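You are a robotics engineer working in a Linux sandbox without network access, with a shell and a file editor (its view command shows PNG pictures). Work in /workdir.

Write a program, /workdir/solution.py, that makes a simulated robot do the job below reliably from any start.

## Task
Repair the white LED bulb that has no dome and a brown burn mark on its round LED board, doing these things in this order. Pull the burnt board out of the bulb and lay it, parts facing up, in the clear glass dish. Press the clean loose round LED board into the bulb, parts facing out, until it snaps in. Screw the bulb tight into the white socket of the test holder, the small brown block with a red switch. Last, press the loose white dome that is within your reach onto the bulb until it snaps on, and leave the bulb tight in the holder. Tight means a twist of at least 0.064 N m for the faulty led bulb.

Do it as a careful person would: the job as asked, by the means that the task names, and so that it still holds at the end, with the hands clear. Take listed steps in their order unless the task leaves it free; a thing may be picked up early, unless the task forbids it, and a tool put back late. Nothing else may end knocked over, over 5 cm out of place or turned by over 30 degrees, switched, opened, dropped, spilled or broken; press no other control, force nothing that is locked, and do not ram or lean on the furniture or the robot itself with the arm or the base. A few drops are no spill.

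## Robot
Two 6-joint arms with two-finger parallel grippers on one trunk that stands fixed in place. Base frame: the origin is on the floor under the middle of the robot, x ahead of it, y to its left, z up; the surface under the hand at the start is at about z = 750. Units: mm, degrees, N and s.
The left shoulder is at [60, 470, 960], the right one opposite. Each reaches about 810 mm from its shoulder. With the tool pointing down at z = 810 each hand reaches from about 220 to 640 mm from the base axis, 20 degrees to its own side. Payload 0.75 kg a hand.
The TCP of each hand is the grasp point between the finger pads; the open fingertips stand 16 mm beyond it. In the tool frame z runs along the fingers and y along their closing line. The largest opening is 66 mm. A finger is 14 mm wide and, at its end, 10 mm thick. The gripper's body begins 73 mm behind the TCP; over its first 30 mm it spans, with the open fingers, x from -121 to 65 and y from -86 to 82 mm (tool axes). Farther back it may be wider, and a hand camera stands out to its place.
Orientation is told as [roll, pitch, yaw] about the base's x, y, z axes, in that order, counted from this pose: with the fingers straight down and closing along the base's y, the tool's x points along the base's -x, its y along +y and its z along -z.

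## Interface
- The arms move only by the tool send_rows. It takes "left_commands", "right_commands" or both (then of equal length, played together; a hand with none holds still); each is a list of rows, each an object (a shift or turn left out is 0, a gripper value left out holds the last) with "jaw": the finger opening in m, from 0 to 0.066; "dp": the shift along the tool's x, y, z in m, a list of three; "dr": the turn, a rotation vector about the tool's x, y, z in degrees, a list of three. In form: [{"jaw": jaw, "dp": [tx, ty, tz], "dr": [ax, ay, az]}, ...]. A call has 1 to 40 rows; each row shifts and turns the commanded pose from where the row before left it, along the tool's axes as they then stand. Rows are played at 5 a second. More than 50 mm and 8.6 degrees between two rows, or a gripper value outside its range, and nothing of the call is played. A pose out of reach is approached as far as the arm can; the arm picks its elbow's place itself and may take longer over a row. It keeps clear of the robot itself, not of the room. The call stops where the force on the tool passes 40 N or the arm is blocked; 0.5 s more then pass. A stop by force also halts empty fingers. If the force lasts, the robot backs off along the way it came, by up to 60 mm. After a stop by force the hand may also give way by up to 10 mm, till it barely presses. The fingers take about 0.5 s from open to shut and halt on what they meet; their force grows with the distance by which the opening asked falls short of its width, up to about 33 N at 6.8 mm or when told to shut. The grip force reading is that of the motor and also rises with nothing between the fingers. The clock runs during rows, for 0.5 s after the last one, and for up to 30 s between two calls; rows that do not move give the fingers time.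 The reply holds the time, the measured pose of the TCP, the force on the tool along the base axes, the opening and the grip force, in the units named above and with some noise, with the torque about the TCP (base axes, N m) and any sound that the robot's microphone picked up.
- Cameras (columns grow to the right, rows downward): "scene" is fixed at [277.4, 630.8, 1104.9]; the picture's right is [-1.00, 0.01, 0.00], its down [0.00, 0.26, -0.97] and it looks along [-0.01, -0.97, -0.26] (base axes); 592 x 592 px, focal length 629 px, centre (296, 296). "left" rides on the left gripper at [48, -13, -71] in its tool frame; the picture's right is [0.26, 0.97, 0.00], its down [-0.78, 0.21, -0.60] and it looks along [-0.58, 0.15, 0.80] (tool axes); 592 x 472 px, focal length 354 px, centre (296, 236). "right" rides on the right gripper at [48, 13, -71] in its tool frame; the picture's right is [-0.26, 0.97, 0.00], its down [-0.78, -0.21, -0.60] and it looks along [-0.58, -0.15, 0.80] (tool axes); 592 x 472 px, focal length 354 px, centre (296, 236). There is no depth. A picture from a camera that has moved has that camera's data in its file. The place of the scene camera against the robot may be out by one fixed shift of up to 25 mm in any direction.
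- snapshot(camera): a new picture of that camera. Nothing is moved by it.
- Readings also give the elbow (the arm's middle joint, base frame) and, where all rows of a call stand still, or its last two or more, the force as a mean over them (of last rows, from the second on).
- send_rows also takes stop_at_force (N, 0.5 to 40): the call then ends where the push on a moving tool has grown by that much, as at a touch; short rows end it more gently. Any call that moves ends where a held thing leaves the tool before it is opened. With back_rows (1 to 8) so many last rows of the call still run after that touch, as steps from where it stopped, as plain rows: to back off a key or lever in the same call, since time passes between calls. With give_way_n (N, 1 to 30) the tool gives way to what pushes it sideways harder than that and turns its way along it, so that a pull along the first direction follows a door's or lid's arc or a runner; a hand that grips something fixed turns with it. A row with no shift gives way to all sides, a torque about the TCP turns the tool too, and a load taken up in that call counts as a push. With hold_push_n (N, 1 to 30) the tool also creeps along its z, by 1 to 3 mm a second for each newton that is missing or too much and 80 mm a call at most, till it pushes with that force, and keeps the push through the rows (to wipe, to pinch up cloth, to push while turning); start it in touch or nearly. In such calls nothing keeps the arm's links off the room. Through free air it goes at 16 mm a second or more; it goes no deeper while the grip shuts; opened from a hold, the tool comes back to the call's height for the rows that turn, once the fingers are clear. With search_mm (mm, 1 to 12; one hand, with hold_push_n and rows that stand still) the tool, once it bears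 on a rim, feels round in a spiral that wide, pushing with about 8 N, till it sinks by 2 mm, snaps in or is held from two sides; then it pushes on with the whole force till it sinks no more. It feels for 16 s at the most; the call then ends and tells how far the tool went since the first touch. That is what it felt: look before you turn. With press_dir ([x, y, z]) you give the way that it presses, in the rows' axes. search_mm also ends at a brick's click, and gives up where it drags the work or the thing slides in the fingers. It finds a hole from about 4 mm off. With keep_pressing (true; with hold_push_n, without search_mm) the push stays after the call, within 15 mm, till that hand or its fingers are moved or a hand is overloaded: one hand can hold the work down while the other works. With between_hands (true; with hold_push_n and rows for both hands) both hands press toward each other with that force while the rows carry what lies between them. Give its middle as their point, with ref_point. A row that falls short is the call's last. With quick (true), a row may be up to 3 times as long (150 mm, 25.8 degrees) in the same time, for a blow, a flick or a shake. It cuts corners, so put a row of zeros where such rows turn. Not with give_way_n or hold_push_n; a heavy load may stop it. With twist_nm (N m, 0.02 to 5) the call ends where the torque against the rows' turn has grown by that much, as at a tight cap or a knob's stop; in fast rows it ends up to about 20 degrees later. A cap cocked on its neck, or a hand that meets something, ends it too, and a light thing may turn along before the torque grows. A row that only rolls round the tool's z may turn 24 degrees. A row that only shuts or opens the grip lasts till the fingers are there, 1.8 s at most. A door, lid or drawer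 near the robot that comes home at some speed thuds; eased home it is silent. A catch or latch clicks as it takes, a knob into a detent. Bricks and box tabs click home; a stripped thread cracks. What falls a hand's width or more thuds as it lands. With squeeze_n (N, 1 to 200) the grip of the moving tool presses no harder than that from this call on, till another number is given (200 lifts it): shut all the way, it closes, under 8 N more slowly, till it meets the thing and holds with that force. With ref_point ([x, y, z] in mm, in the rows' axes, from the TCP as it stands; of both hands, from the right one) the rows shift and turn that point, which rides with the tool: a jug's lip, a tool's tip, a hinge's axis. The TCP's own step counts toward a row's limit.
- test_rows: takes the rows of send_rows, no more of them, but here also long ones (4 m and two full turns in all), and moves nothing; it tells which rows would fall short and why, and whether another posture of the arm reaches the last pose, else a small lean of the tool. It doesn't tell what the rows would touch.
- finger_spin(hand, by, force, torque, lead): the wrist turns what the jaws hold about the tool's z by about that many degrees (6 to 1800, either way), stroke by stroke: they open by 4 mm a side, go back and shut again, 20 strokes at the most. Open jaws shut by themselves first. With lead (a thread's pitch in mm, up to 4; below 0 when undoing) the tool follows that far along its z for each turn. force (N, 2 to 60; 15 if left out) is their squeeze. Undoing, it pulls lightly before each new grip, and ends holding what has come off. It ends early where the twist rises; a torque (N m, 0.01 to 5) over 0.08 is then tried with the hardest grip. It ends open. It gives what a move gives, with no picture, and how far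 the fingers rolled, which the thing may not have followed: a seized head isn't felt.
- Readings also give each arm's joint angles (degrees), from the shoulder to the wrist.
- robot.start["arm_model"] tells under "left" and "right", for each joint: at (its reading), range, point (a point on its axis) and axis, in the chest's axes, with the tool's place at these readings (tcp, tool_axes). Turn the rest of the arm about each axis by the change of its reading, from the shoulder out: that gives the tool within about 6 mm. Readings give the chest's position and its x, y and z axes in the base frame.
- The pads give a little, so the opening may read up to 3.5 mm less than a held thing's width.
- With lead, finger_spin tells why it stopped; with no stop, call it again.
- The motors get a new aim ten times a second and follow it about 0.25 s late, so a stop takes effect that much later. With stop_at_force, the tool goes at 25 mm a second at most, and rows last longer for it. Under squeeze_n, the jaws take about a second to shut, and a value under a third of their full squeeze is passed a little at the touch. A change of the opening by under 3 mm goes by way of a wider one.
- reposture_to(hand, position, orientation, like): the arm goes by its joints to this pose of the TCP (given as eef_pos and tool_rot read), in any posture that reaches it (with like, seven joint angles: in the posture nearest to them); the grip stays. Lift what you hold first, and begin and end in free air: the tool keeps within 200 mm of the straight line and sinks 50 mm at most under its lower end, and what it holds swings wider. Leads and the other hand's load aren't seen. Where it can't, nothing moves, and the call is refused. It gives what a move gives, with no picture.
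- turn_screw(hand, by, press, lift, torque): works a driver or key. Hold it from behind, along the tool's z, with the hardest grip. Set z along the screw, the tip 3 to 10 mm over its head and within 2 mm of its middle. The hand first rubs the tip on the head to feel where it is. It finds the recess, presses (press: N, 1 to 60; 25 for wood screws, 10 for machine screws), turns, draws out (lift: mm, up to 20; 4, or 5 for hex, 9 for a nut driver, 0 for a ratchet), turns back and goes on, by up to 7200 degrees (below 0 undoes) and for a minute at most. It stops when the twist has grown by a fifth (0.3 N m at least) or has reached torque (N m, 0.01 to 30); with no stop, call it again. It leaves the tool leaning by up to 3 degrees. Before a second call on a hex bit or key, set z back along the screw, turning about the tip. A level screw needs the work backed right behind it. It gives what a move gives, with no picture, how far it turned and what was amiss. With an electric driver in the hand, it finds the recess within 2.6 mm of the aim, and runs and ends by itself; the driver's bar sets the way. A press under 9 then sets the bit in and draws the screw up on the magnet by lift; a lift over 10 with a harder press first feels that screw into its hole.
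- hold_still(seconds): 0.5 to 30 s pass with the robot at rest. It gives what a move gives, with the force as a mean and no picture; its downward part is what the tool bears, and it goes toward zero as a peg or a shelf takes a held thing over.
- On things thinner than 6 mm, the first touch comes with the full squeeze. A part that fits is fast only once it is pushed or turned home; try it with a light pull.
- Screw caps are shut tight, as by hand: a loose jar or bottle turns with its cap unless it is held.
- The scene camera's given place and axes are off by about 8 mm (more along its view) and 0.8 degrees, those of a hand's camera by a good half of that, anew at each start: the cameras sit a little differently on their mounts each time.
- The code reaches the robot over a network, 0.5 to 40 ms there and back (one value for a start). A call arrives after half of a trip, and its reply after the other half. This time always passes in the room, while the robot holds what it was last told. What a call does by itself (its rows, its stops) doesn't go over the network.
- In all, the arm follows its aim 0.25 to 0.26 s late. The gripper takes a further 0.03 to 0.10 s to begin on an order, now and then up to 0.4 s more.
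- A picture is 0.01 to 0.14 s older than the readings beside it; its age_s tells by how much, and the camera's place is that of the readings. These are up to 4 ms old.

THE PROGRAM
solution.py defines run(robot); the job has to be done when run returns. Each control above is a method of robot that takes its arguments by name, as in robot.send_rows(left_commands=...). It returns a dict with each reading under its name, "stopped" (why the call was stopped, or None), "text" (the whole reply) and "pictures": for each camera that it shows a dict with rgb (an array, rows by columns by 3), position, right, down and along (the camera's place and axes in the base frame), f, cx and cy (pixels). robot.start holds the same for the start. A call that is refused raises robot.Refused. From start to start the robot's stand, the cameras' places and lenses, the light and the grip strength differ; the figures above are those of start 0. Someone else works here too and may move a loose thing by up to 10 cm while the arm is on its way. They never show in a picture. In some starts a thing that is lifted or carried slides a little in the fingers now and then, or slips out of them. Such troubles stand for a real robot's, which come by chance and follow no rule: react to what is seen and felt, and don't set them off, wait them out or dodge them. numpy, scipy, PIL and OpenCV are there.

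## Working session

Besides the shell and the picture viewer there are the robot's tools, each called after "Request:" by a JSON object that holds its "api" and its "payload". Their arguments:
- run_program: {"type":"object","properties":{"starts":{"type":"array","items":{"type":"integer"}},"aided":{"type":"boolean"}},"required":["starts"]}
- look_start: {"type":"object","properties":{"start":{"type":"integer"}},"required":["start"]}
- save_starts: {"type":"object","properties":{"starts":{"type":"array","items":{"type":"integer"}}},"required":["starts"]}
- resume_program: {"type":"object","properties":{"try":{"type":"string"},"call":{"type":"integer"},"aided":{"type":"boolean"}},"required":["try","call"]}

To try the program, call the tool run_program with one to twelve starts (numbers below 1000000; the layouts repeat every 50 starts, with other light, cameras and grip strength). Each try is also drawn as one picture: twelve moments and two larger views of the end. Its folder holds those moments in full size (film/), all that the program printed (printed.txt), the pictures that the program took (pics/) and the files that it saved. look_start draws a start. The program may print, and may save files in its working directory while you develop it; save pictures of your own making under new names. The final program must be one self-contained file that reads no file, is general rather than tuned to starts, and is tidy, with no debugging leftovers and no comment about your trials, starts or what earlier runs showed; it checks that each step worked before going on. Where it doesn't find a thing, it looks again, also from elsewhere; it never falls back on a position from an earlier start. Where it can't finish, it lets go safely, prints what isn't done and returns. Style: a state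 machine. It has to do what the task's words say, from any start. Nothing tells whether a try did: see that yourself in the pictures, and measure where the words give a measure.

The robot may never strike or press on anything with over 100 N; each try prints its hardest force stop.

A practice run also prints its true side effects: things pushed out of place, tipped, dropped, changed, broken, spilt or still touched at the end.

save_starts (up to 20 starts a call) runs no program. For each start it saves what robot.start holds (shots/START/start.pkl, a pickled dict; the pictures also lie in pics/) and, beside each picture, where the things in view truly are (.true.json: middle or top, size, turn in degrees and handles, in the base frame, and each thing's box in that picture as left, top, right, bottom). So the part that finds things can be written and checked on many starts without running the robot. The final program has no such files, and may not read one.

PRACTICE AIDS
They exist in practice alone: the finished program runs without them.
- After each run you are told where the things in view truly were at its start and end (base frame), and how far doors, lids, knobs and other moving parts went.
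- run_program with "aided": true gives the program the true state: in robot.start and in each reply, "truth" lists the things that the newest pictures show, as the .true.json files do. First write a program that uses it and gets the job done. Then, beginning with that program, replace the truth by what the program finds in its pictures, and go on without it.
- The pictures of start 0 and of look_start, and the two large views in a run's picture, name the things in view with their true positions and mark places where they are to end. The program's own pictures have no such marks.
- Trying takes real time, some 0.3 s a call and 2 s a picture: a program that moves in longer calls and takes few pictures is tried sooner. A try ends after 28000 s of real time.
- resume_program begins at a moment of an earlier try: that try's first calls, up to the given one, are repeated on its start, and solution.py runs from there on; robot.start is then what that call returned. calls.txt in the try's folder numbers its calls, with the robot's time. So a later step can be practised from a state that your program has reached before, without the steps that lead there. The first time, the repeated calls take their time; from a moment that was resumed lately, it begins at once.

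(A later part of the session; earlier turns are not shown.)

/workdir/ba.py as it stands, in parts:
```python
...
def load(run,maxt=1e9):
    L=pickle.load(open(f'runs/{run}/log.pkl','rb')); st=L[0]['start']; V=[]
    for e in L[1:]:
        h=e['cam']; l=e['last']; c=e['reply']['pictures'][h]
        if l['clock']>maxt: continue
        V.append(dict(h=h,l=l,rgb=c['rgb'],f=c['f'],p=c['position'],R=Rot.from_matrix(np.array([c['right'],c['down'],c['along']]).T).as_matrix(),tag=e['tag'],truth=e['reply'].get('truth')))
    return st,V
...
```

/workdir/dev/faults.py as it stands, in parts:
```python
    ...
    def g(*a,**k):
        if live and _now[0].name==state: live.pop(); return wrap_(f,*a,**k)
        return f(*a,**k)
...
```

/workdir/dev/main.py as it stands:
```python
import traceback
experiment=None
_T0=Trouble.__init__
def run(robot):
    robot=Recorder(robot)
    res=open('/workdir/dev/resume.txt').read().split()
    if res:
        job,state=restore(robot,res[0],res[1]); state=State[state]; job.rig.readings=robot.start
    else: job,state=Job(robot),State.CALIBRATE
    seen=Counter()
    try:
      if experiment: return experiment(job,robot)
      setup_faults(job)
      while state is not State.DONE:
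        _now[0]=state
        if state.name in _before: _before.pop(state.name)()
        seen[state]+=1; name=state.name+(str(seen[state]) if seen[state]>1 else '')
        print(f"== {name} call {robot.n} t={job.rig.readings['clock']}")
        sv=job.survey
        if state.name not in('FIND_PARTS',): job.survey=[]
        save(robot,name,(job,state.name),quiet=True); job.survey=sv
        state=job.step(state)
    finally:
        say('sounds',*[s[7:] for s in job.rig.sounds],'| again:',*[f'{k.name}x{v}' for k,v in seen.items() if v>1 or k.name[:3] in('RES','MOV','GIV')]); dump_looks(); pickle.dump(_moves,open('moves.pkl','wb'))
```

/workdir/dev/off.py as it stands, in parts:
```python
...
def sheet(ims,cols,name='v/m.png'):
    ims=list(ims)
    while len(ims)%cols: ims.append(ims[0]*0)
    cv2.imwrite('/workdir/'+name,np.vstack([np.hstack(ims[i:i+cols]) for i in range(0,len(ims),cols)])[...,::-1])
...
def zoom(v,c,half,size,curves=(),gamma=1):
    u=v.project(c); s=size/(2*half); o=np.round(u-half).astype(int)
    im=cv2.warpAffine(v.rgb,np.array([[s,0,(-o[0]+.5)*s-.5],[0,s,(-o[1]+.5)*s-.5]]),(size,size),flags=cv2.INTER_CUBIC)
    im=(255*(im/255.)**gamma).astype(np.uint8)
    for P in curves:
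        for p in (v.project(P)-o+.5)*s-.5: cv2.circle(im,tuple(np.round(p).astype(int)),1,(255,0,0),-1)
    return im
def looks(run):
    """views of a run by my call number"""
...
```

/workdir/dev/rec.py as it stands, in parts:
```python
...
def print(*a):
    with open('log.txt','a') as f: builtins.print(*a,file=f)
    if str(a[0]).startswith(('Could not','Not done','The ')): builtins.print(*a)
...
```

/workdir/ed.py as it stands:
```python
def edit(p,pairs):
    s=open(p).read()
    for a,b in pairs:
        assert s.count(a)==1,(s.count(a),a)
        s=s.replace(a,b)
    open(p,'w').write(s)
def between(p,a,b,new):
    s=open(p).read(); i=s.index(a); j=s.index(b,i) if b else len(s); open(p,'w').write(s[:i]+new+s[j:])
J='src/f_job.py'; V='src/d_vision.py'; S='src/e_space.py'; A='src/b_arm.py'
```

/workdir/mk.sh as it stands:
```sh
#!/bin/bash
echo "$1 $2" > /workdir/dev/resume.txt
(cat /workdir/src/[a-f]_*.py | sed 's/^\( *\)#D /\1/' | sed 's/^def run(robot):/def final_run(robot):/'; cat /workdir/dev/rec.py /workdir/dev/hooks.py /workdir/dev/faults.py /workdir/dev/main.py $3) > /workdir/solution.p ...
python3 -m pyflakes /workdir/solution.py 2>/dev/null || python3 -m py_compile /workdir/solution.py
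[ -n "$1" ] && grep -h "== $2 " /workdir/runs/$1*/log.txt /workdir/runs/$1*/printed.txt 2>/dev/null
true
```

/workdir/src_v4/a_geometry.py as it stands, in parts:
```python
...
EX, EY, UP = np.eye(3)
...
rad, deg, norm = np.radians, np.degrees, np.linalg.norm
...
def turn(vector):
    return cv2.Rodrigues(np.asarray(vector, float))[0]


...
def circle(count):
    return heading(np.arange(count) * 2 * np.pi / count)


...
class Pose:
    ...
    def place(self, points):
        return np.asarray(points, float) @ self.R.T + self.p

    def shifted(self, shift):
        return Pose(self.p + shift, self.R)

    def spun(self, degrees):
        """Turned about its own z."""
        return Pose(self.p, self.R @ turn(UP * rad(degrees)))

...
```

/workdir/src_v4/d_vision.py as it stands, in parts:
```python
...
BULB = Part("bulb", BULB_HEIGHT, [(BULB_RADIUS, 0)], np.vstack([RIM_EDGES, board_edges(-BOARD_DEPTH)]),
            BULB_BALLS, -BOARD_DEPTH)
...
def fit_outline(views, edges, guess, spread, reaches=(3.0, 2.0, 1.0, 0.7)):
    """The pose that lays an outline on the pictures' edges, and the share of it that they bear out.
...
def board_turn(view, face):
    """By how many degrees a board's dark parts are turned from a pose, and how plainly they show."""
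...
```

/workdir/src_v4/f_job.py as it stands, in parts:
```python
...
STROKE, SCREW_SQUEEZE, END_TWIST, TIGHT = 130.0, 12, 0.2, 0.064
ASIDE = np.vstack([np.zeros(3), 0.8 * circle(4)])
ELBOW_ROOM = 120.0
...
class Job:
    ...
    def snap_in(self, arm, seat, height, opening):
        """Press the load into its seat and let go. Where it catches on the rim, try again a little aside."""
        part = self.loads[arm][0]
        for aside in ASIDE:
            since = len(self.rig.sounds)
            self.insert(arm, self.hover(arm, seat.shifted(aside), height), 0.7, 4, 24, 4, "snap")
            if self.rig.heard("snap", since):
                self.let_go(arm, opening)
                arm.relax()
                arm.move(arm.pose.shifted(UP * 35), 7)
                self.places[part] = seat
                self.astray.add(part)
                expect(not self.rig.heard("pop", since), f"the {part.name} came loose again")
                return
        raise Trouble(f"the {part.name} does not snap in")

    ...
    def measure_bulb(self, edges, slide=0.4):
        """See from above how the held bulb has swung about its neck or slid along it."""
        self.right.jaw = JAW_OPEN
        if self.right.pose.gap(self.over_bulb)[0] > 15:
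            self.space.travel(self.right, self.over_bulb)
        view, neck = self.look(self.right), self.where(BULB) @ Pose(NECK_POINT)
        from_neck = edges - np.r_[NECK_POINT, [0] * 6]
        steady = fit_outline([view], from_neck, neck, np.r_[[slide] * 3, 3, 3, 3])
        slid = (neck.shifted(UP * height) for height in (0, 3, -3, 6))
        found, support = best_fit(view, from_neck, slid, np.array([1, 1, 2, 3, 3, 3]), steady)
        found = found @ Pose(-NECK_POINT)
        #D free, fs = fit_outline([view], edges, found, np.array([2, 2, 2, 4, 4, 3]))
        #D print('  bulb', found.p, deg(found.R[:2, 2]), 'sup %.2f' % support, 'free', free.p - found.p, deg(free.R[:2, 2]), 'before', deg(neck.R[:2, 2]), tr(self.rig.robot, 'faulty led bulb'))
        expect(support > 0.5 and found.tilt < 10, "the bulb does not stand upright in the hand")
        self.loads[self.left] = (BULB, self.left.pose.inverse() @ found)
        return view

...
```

Request:
{"api": "run_program", "payload": {"starts": [93,94], "aided": true}}

```text
start 93: the program crashed; ended at 371 s after 338 calls; force stops 0; side effects: bulb is still touched; picture: runs/066_start93/film.png
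truly, at the start (base frame, mm): faulty led bulb middle [370.0, 0.0, 786.0], turned -90.0 degrees; faulty led board middle [370.0, 0.0, 827.0], turned -90.0 degrees; glass dish middle [370.0, -200.0, 763.0], turned -90.0 degrees; bulb test holder middle [547.0, 169.0, 775.0], turned -90.0 degrees; bulb diffuser middle [360.0, 120.0, 768.0], turned -90.0 degrees; new led board middle [350.0, -100.0, 757.0], turned -90.0 degrees; bulb test switch middle [546.0, 136.0, 778.0], turned to -12.0 degrees (shut -12.0, open 12.0); bulb test holder cord middle [541.0, 279.0, 767.0]; green hook clip middle [539.0, -45.0, 753.0], turned 99.0 degrees; hot air wand middle [624.0, 210.0, 780.0], turned 90.0 degrees; yellow hook clip middle [551.0, -43.0, 753.0], turned 96.0 degrees; black crocodile clip middle [523.0, -89.0, 754.0], turned 176.0 degrees; usb lead socket middle [577.0, -26.0, 754.0], turned 95.0 degrees; bulb test holder plug middle [565.0, 352.0, 781.0], turned 0.0 degrees; red hook clip middle [565.0, -54.0, 753.0], turned 103.0 degrees; red lead plug middle [587.0, -55.0, 754.0], turned 104.0 degrees
truly, at the end (base frame, mm): faulty led bulb middle [547.0, 200.0, 813.0], turned 85.0 degrees; faulty led board middle [372.0, -198.0, 761.0], turned -88.0 degrees; glass dish middle [370.0, -200.0, 763.0], turned -90.0 degrees; bulb test holder middle [547.0, 169.0, 775.0], turned -90.0 degrees; new led board middle [547.0, 200.0, 853.0], turned 124.0 degrees; bulb test switch middle [546.0, 136.0, 778.0], turned to -12.0 degrees (shut -12.0, open 12.0); hot air wand middle [624.0, 210.0, 780.0], turned 90.0 degrees; bulb test holder cord middle [541.0, 279.0, 767.0]; bulb diffuser middle [360.0, 120.0, 768.0], turned -90.0 degrees; usb lead socket middle [577.0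, -26.0, 754.0], turned 95.0 degrees; yellow hook clip middle [551.0, -43.0, 753.0], turned 96.0 degrees; green hook clip middle [539.0, -45.0, 753.0], turned 99.0 degrees; red lead plug middle [587.0, -55.0, 754.0], turned 104.0 degrees; red hook clip middle [565.0, -54.0, 753.0], turned 103.0 degrees; hot air hose middle [686.0, -41.0, 765.0]; black crocodile clip middle [523.0, -89.0, 754.0], turned 176.0 degrees
truly, parts that move: bulb test switch turns from -12 (shut) to 12 (open) degrees: -12 at the start, -12 to -12 on the way, -12 at the end
-0.039 77.0 -0.10/-0.0/77 -0.06/-0.6/77 -0.09/-0.6/77 -0.08/-1.1/78 -0.09/-1.6/78 -0.11/-2.2/79 -0.09/-2.8/79 -0.04/-2.8/79 -0.09/-3.4/80 -0.17/-3.7/80 -0.07/-4.3/81 -0.17/-4.5/81 -0.14/-4.9/81 -0.19/-5.2/81 -0.16/-5.5/82 -0.16/-5.8/82 -0.15/-6.3/82 -0.10/-6.9/83 -0.16/-7.2/83 -0.17/-7.6/84 -0.06/-8.1/84 -0.14/-8.5/85
sounds pop snap | again:
Traceback (most recent call last):
  File "solution.py", line 1939, in run
    save(robot,name,(job,state.name),quiet=True); job.survey=sv
    ~~~~^^^^^^^^^^^^^^^^^^^^^^^^^^^^^^^^^^^^^^^^
  File "solution.py", line 1800, in save
    with open(f'{name}.pkl','wb') as f: P_(f).dump((robot.n,robot.T,obj))
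                                        ~~~~~~~~~~^^^^^^^^^^^^^^^^^^^^^^^
AttributeError: Can't get local object 'f_undo.<locals>.w.<locals>.<lambda>'

start 94: the program crashed; ended at 365 s after 344 calls; force stops 0; side effects: bulb is still touched; picture: runs/066_start94/film.png
truly, at the start (base frame, mm): faulty led bulb middle [370.0, 0.0, 786.0], turned -90.0 degrees; faulty led board middle [370.0, 0.0, 827.0], turned -90.0 degrees; glass dish middle [370.0, -200.0, 763.0], turned -90.0 degrees; bulb test holder middle [547.0, 170.0, 775.0], turned -90.0 degrees; new led board middle [350.0, -100.0, 757.0], turned -90.0 degrees; black crocodile clip middle [523.0, -89.0, 754.0], turned 176.0 degrees; green hook clip middle [539.0, -45.0, 753.0], turned 99.0 degrees; yellow hook clip middle [551.0, -43.0, 753.0], turned 96.0 degrees; red hook clip middle [565.0, -54.0, 753.0], turned 103.0 degrees; red lead plug middle [587.0, -55.0, 754.0], turned 104.0 degrees; usb lead socket middle [577.0, -26.0, 754.0], turned 95.0 degrees; bulb diffuser middle [360.0, 120.0, 768.0], turned -90.0 degrees; green hook clip lead middle [621.0, -200.0, 752.0]; yellow hook clip lead middle [625.0, -197.0, 752.0]; red hook clip lead middle [634.0, -199.0, 752.0]; black crocodile clip lead middle [641.0, -183.0, 753.0]
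truly, at the end (base frame, mm): faulty led bulb middle [547.0, 200.0, 813.0], turned 118.0 degrees; faulty led board middle [372.0, -198.0, 761.0], turned -87.0 degrees; glass dish middle [370.0, -200.0, 763.0], turned -90.0 degrees; bulb test holder middle [547.0, 170.0, 775.0], turned -90.0 degrees; new led board middle [547.0, 200.0, 853.0], turned 160.0 degrees; bulb test switch middle [546.0, 136.0, 778.0], turned to -12.0 degrees (shut -12.0, open 12.0); hot air wand middle [624.0, 210.0, 780.0], turned 90.0 degrees; bulb test holder cord middle [541.0, 279.0, 767.0]; bulb diffuser middle [360.0, 120.0, 768.0], turned -90.0 degrees; usb lead socket middle [577.0, -26.0, 754.0], turned 95.0 degrees; yellow hook clip middle [551.0, -43.0, 753.0], turned 96.0 degrees; red lead plug middle [587.0, -55.0, 754.0], turned 104.0 degrees; red hook clip middle [565.0, -54.0, 753.0], turned 103.0 degrees; hot air hose middle [686.0, -41.0, 765.0]; driver chip middle [533.0, -520.0, 751.0], turned -50.0 degrees; usb lead socket lead middle [648.0, -170.0, 752.0]
truly, parts that move: bulb test switch turns from -12 (shut) to 12 (open) degrees: -12 at the start, -12 to -12 on the way, -12 at the end; tweezer leaf turns from 0 (shut) to 4 (open) degrees: -0 at the start, -0 to -0 on the way, -0 at the end
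-0.023 110.0 -0.03/0.0/110 -0.08/-0.3/110 -0.12/-0.7/110 -0.09/-1.0/111 -0.11/-1.6/111 -0.10/-2.0/112 -0.12/-2.4/112 -0.13/-2.7/112 -0.08/-3.0/113 -0.08/-3.7/113 -0.10/-4.0/114 -0.11/-4.3/114 -0.13/-4.7/114 -0.09/-5.1/115 -0.12/-5.6/115 -0.13/-5.8/115 -0.09/-6.6/116 -0.10/-7.0/117 -0.08/-7.3/117 -0.12/-7.7/117 -0.08/-8.1/118 -0.12/-8.5/118
sounds pop snap | again:
Traceback (most recent call last):
  File "solution.py", line 1939, in run
    save(robot,name,(job,state.name),quiet=True); job.survey=sv
    ~~~~^^^^^^^^^^^^^^^^^^^^^^^^^^^^^^^^^^^^^^^^
  File "solution.py", line 1800, in save
    with open(f'{name}.pkl','wb') as f: P_(f).dump((robot.n,robot.T,obj))
                                        ~~~~~~~~~~^^^^^^^^^^^^^^^^^^^^^^^
AttributeError: Can't get local object 'f_undo.<locals>.w.<locals>.<lambda>'
```

```bash
cd /workdir && cat > t.py <<'E'
exec(open('dev/off.py').read())
V=looks('063_start92'); print([n for n in V if 70<n<115])
ims=[]
for n,p in ((89,[371,1.6,823]),(93,[371.4,1.6,823.8]),(100,[373.2,.4,825.8]),(99,[373.2,.4,825.8])):
    if n not in V: continue
    v=V[n]; g=Pose(np.array(p,float)).spun(0)
    a,pl=board_turn(v,g@Pose(BULB.face*UP)); g=g.spun(a)
    f,s=fit_outline([v],BULB.edges,g,np.array([3,3,3,4,4,3]),(4,3,2,1,.7)); f2,s2=fit_outline([v],BULB.edges,f,np.array([3,3,3,4,4,3]))
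    print(n,a,pl,f.p,deg(f.R[:2,2]),s,f2.p,deg(f2.R[:2,2]),s2)
    ims.append(zoom(v,f.p,100,450,[f2.place(BULB.edges[:,:3])]))
sheet(ims,3)
E
python3 t.py; grep 'bulb \[' runs/063_start9[12]/log.txt | cut -c1-190
```

```text
[74, 82, 89, 93, 102, 114]
89 6 0.25778446 [369.81   0.63 822.9 ] [0.06 0.39] 0.8142857142857143 [369.81   0.68 822.86] [0.08 0.42] 0.8535714285714285
93 -3 0.1584081 [373.68   1.17 824.66] [2.89 1.34] 0.85 [373.71   1.15 824.7 ] [2.96 1.38] 0.8535714285714285
runs/063_start91/log.txt:  bulb [370.2  50.7 822.9] [-0.1 -0. ] sup 0.86 free [ 0. -0.  0.] [-0.1 -0. ] before [-0.  0.] faubulb=[370.0, 50.0, 787.0] t0 y-90.0
runs/063_start91/log.txt:  bulb [370.3  50.5 823. ] [-0.2  0. ] sup 0.85 free [ 0.  0. -0.] [-0.2 -0. ] before [-0.1  0. ] faubulb=[370.0, 49.0, 787.0] t0 y-90.0
runs/063_start91/log.txt:  bulb [370.8  49.1 823.8] [-0.3  0. ] sup 0.79 free [ 0.  -0.2  0.2] [-0.4  0. ] before [-0.3  0.2] faubulb=[371.0, 48.0, 788.0] t0 y-90.0
runs/063_start91/log.txt:  bulb [370.5  48.5 823.3] [-0.1 -0.2] sup 0.93 free [ 0.  -0.1  0.1] [-0.2 -0.1] before [-0.3 -0.1] faubulb=[371.0, 48.0, 787.0] t0 y-90.0
runs/063_start92/log.txt:  bulb [371.4   1.6 823.8] [-0.7 -0.1] sup 0.46 free [ 2.3 -0.3  0.8] [3.  1.3] before [0.1 0.1] faubulb=[372.0, 0.0, 788.0] t3 y-90.0
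runs/063_start92/log.txt:  bulb [373.2   0.4 825.8] [1.4 0.2] sup 0.53 free [1.  0.5 0.2] [2.9 1.2] before [-0.1  0.2] faubulb=[372.0, -1.0, 790.0] t3 y-90.0
runs/063_start92/log.txt:  bulb [374.2  -0.1 827.9] [2.7 0.7] sup 0.84 free [ 0.  -0.2  0.2] [2.6 0.8] before [1.2 0.3] faubulb=[373.0, -2.0, 792.0] t3 y-90.0
runs/063_start92/log.txt:  bulb [374.5  -0.7 828.8] [2.6 0.2] sup 0.91 free [ 0.  -0.1  0.1] [2.6 0.3] before [2.6 0.7] faubulb=[373.0, -2.0, 793.0] t3 y-90.0
```

View /workdir/v/m.png

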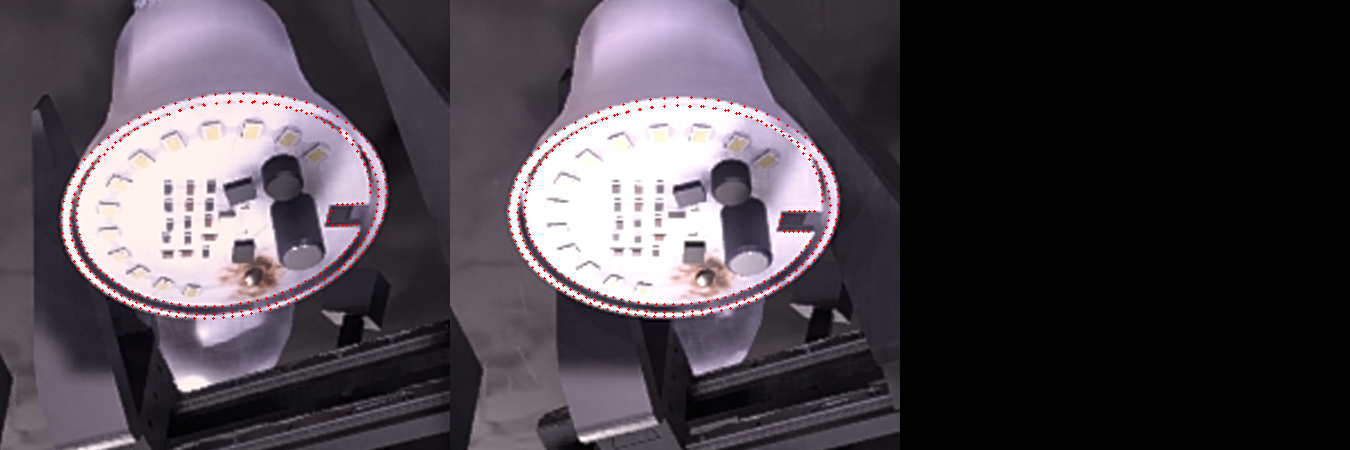

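```bash
cd /workdir && cat > /tmp/e.py <<'E'
from ed import *
edit(J,[
("""        slid = (neck.shifted(UP * height) for height in (0, 3, -3, 6))
""","""        slid = (Pose(neck.p + UP * height, turn(rad(swing)) @ neck.R) for height, swing in product((0, 3, -3, 6), 4 * ASIDE))
"""),
("ASIDE = np.vstack([np.zeros(3), 0.8 * circle(4)])","ASIDE = np.vstack([np.zeros(3), circle(4)])"),
("seat.shifted(aside), height)","seat.shifted(0.8 * aside), height)"),
])
E
python3 /tmp/e.py; echo '{}' > dev/faults.txt
R="runs/06[0-3]*/log.txt runs/051*/log.txt"
echo load; grep -h '  load' $R | awk '{print $NF}' | sort -n | head -12 | tr '\n' ' '
echo; echo bulb; grep -ho 'bulb \[.*sup [0-9.]*' $R | awk '{print $NF}' | sort -n | head -12 | tr '\n' ' '
echo; echo boardin; grep -h 'board in' $R | awk '{print $NF}' | sort -n | head -12 | tr '\n' ' '
echo; echo dome; grep -h '  dome' $R | awk '{print $NF}' | sort -n | head -12 | tr '\n' ' '
echo; grep -h '  dome' $R | cut -c8-30 | tr '\n' ' '
echo; echo gaps; grep -h 'choose' $R | grep -o 'gap [0-9]* term [0-9]*' | sort -k2 -n | head -12 | tr '\n' ' '
echo; echo tight; grep -h '  tight' $R | grep -o 'tight \[[^]]*\]' | cut -c7- | tr '\n' ' '
echo; echo insock; grep -h '  in socket' $R | grep -o 'socket \[[^]]*\]' | cut -c8- | tr '\n' ' '
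```

```text
load
0.58 0.6 0.61 0.62 0.64 0.64 0.65 0.66 0.67 0.67 0.67 0.68 
bulb
0.46 0.53 0.74 0.74 0.75 0.75 0.76 0.76 0.77 0.78 0.78 0.78 
boardin
bulb. lost. lost. 0.67 0.76 0.78 0.79 0.79 0.79 0.82 0.82 0.82 
dome
0.64 0.68 0.71 0.71 0.76 0.76 0.78 0.79 0.79 0.8 0.81 0.81 
[ 0.7 -0.   0.7] 0.82 [0.1 0.7 0.5] 0.81 [0.8 0.6 0.7] 0.93 [1.  0.1 0.5] 0.79 [1.  0.2 0.6] 0.86 [0.1 1.  0.5] 0.76 [1.5 0.9 0.8] 0.83 [ 0.8 -0.5  0.6] 0.81 [0.2 0.1 1.2] 0.91 [0.7 0.  0.6] 0.79 [0.8 0.  0.6] 0.84 [0.4 0.9 0.5] 0.68 [1.  0.  0.5] 0.84 [ 0.9 -0.   0.7] 0.84 [ 0.3 -0.1  0.8] 0.82 [ 0.9 -0.5  0.7] 0.82 [ 0.1 -0.6  0.8] 0.83 [0.4 0.1 0.2] 0.86 [0.4 0.8 0.4] 0.71 [0.5 0.7 0.6] 0.92 [0.9 0.1 0.7] 0.78 [0.7 0.6 0.9] 0.93 [ 0.9 -0.2  0.5] 0.8 [ 0.6 -0.2  0.7] 0.81 [0.1 0.5 0.6] 0.64 [0.1 0.  0.6] 0.76 [0.  0.6 0.5] 0.98 [0.7 0.  0.7] 0.82 [0.7 0.1 0.8] 0.98 [-0.2 -0.1  0.1] 0.71 
gaps
gap 4 term 3 gap 7 term 2 gap 9 term 2 gap 9 term 2 gap 9 term 2 gap 9 term 2 gap 9 term 2 gap 9 term 2 gap 10 term 0 gap 10 term 2 gap 10 term 2 gap 10 term 2 
tight
[-0.  -0.2 -4.5] [-0.1 -0.5 -5.2] [ 0.5 -0.1 -5.6] [ 0.4 -0.1 -4.6] [ 0.3 -0.  -5.7] [ 0.2 -0.3 -5.8] [ 0.8  0.1 -5.9] [ 0.2  0.1 -5.9] [ 0.2  0.2 -5.8] [-0.2 -0.  -4.7] [ 0.1  0.1 -5.2] [ 0.2  0.3 -4.7] [-0.2 -0.5 -4.6] [-0.3  0.  -4.7] [-0.4 -0.3 -4.7] [ 0.4 -0.3 -4.9] [-0.2 -0.3 -4.7] [ 0.1 -0.3 -4.7] [ 0.5 -0.5 -5.7] [ 0.2 -0.3 -5.2] [-0.2 -0.3 -5. ] [ 0.1 -0.1 -5.9] [ 0.2 -0.3 -5.4] [ 0.1  0.  -5. ] [-0.3 -0.3 -5.3] [-0.1 -0.1 -4.3] [ 0.1 -0.3 -5.1] [ 0.  -0.4 -4.5] [ 0.6 -0.2 -5.7] [ 0.1 -0.5 -5.1] 
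insock
[ 0.1 -0.2  0.8] [ 0.1 -0.3  0.1] [ 0.5 -0.3 -0.4] [ 0.2 -0.2 -9. ] [ 0.5 -0.2 -8.5] [ 0.3 -0.1  0.9] [ 0.4 -0.4 -0.4] [ 0.3 -0.  -0.3] [  0.6   1.6 -10.1] [ 0.8  1.9 -9.7] [ 0.6 -0.  -0.5] [ 0.2  0.  -0.7] [0.3 0.2 0.1] [ 0.  -0.   0.7] [-0.  -0.1  0. ] [-1.6  0.3 -9.2] [-1.6  0.7 -8.7] [-0.1  0.4  0.6] [ 0.  -0.5  0.2] [-0.1 -0.1  0.4] [-0.1 -0.1  0.9] [ 0.1 -0.3  0.1] [-0.4 -0.2  0.7] [ 0.2 -0.3  0.2] [ 0.6 -0.4 -0.5] [-0.  -0.3 -0.1] [-0.1 -0.2  0.5] [-0.2 -0.3 -4.9] [-0.  -0.3  0.4] [ 0.3 -0.3  0. ] [-1.4 -0.7 -9.5] [-1.4 -0.6 -8.9] [ 0.6 -0.   0.6] [-0.1 -0.4  0.4] [-0.   0.3  0.8] [-0.   0.1 -0.4] [ 1.   0.4 -9.1] [ 0.9  0.3 -9.4] [ 0.2 -0.4  0. ] [-0.2 -0.2  0.6] [ 0.6 -0.3 -0.3] [ 0.3 -0.3 -0.2] 
```

```bash
cd /workdir && python3 - <<'E'
import pickle,glob,re,numpy as np
n=0
for d in sorted(glob.glob('runs/0[3-6]*')):
    try: L=pickle.load(open(d+'/looks.pkl','rb')); log=open(d+'/log.txt').read()
    except Exception as e: continue
    if not L or not L[0]['T'] or '== CALIBRATE' not in log: continue
    st={m[1]:int(m[2]) for m in re.finditer(r'== (\w+) call (\d+)',log)}
    n+=1
    for name,state in(('faulty led bulb','HOLD_BULB'),('new led board','PICK_CLEAN'),('bulb diffuser','PICK_DOME'),('glass dish','PICK_DOME'),('bulb test holder','PICK_DOME')):
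        if state not in st: continue
        P=np.array([x['T'][name]['centre'] for x in L if name in x['T'] and x['n']<=st[state]+5])
        if len(P) and np.ptp(P,axis=0).max()>2: print(d,name,P[0],P[-1])
print(n)
E
grep -l 'left the tool\|leaves the\|slipp' runs/*/replies.txt | head; grep -h '^stopped' runs/0[4-6]*/replies.txt | sed 's/row [0-9]*/row/' | sort | uniq -c | cut -c1-200
```

```text
runs/061_start76 new led board [ 300. -100.  757.] [249. -70. 757.]
runs/061_start77 faulty led bulb [420.  50. 786.] [481.   7. 786.]
runs/061_start78 bulb diffuser [360. 170. 768.] [310. 238. 768.]
runs/062_start79 new led board [ 350. -100.  757.] [321. -31. 757.]
67
      3 stopped in row (left hand): the force on the tool passed its limit at 40 N (the readings are from after the stop); the commanded pose is now the measured one
    437 stopped in row (left hand): the torque grew by the amount asked; the commanded pose is now the measured one
      1 stopped in row (right hand): it sank and bears again, or is held from two sides; the commanded pose is now the measured one
```

```bash
cd /workdir && ./mk.sh
```

```text
(no output)
```

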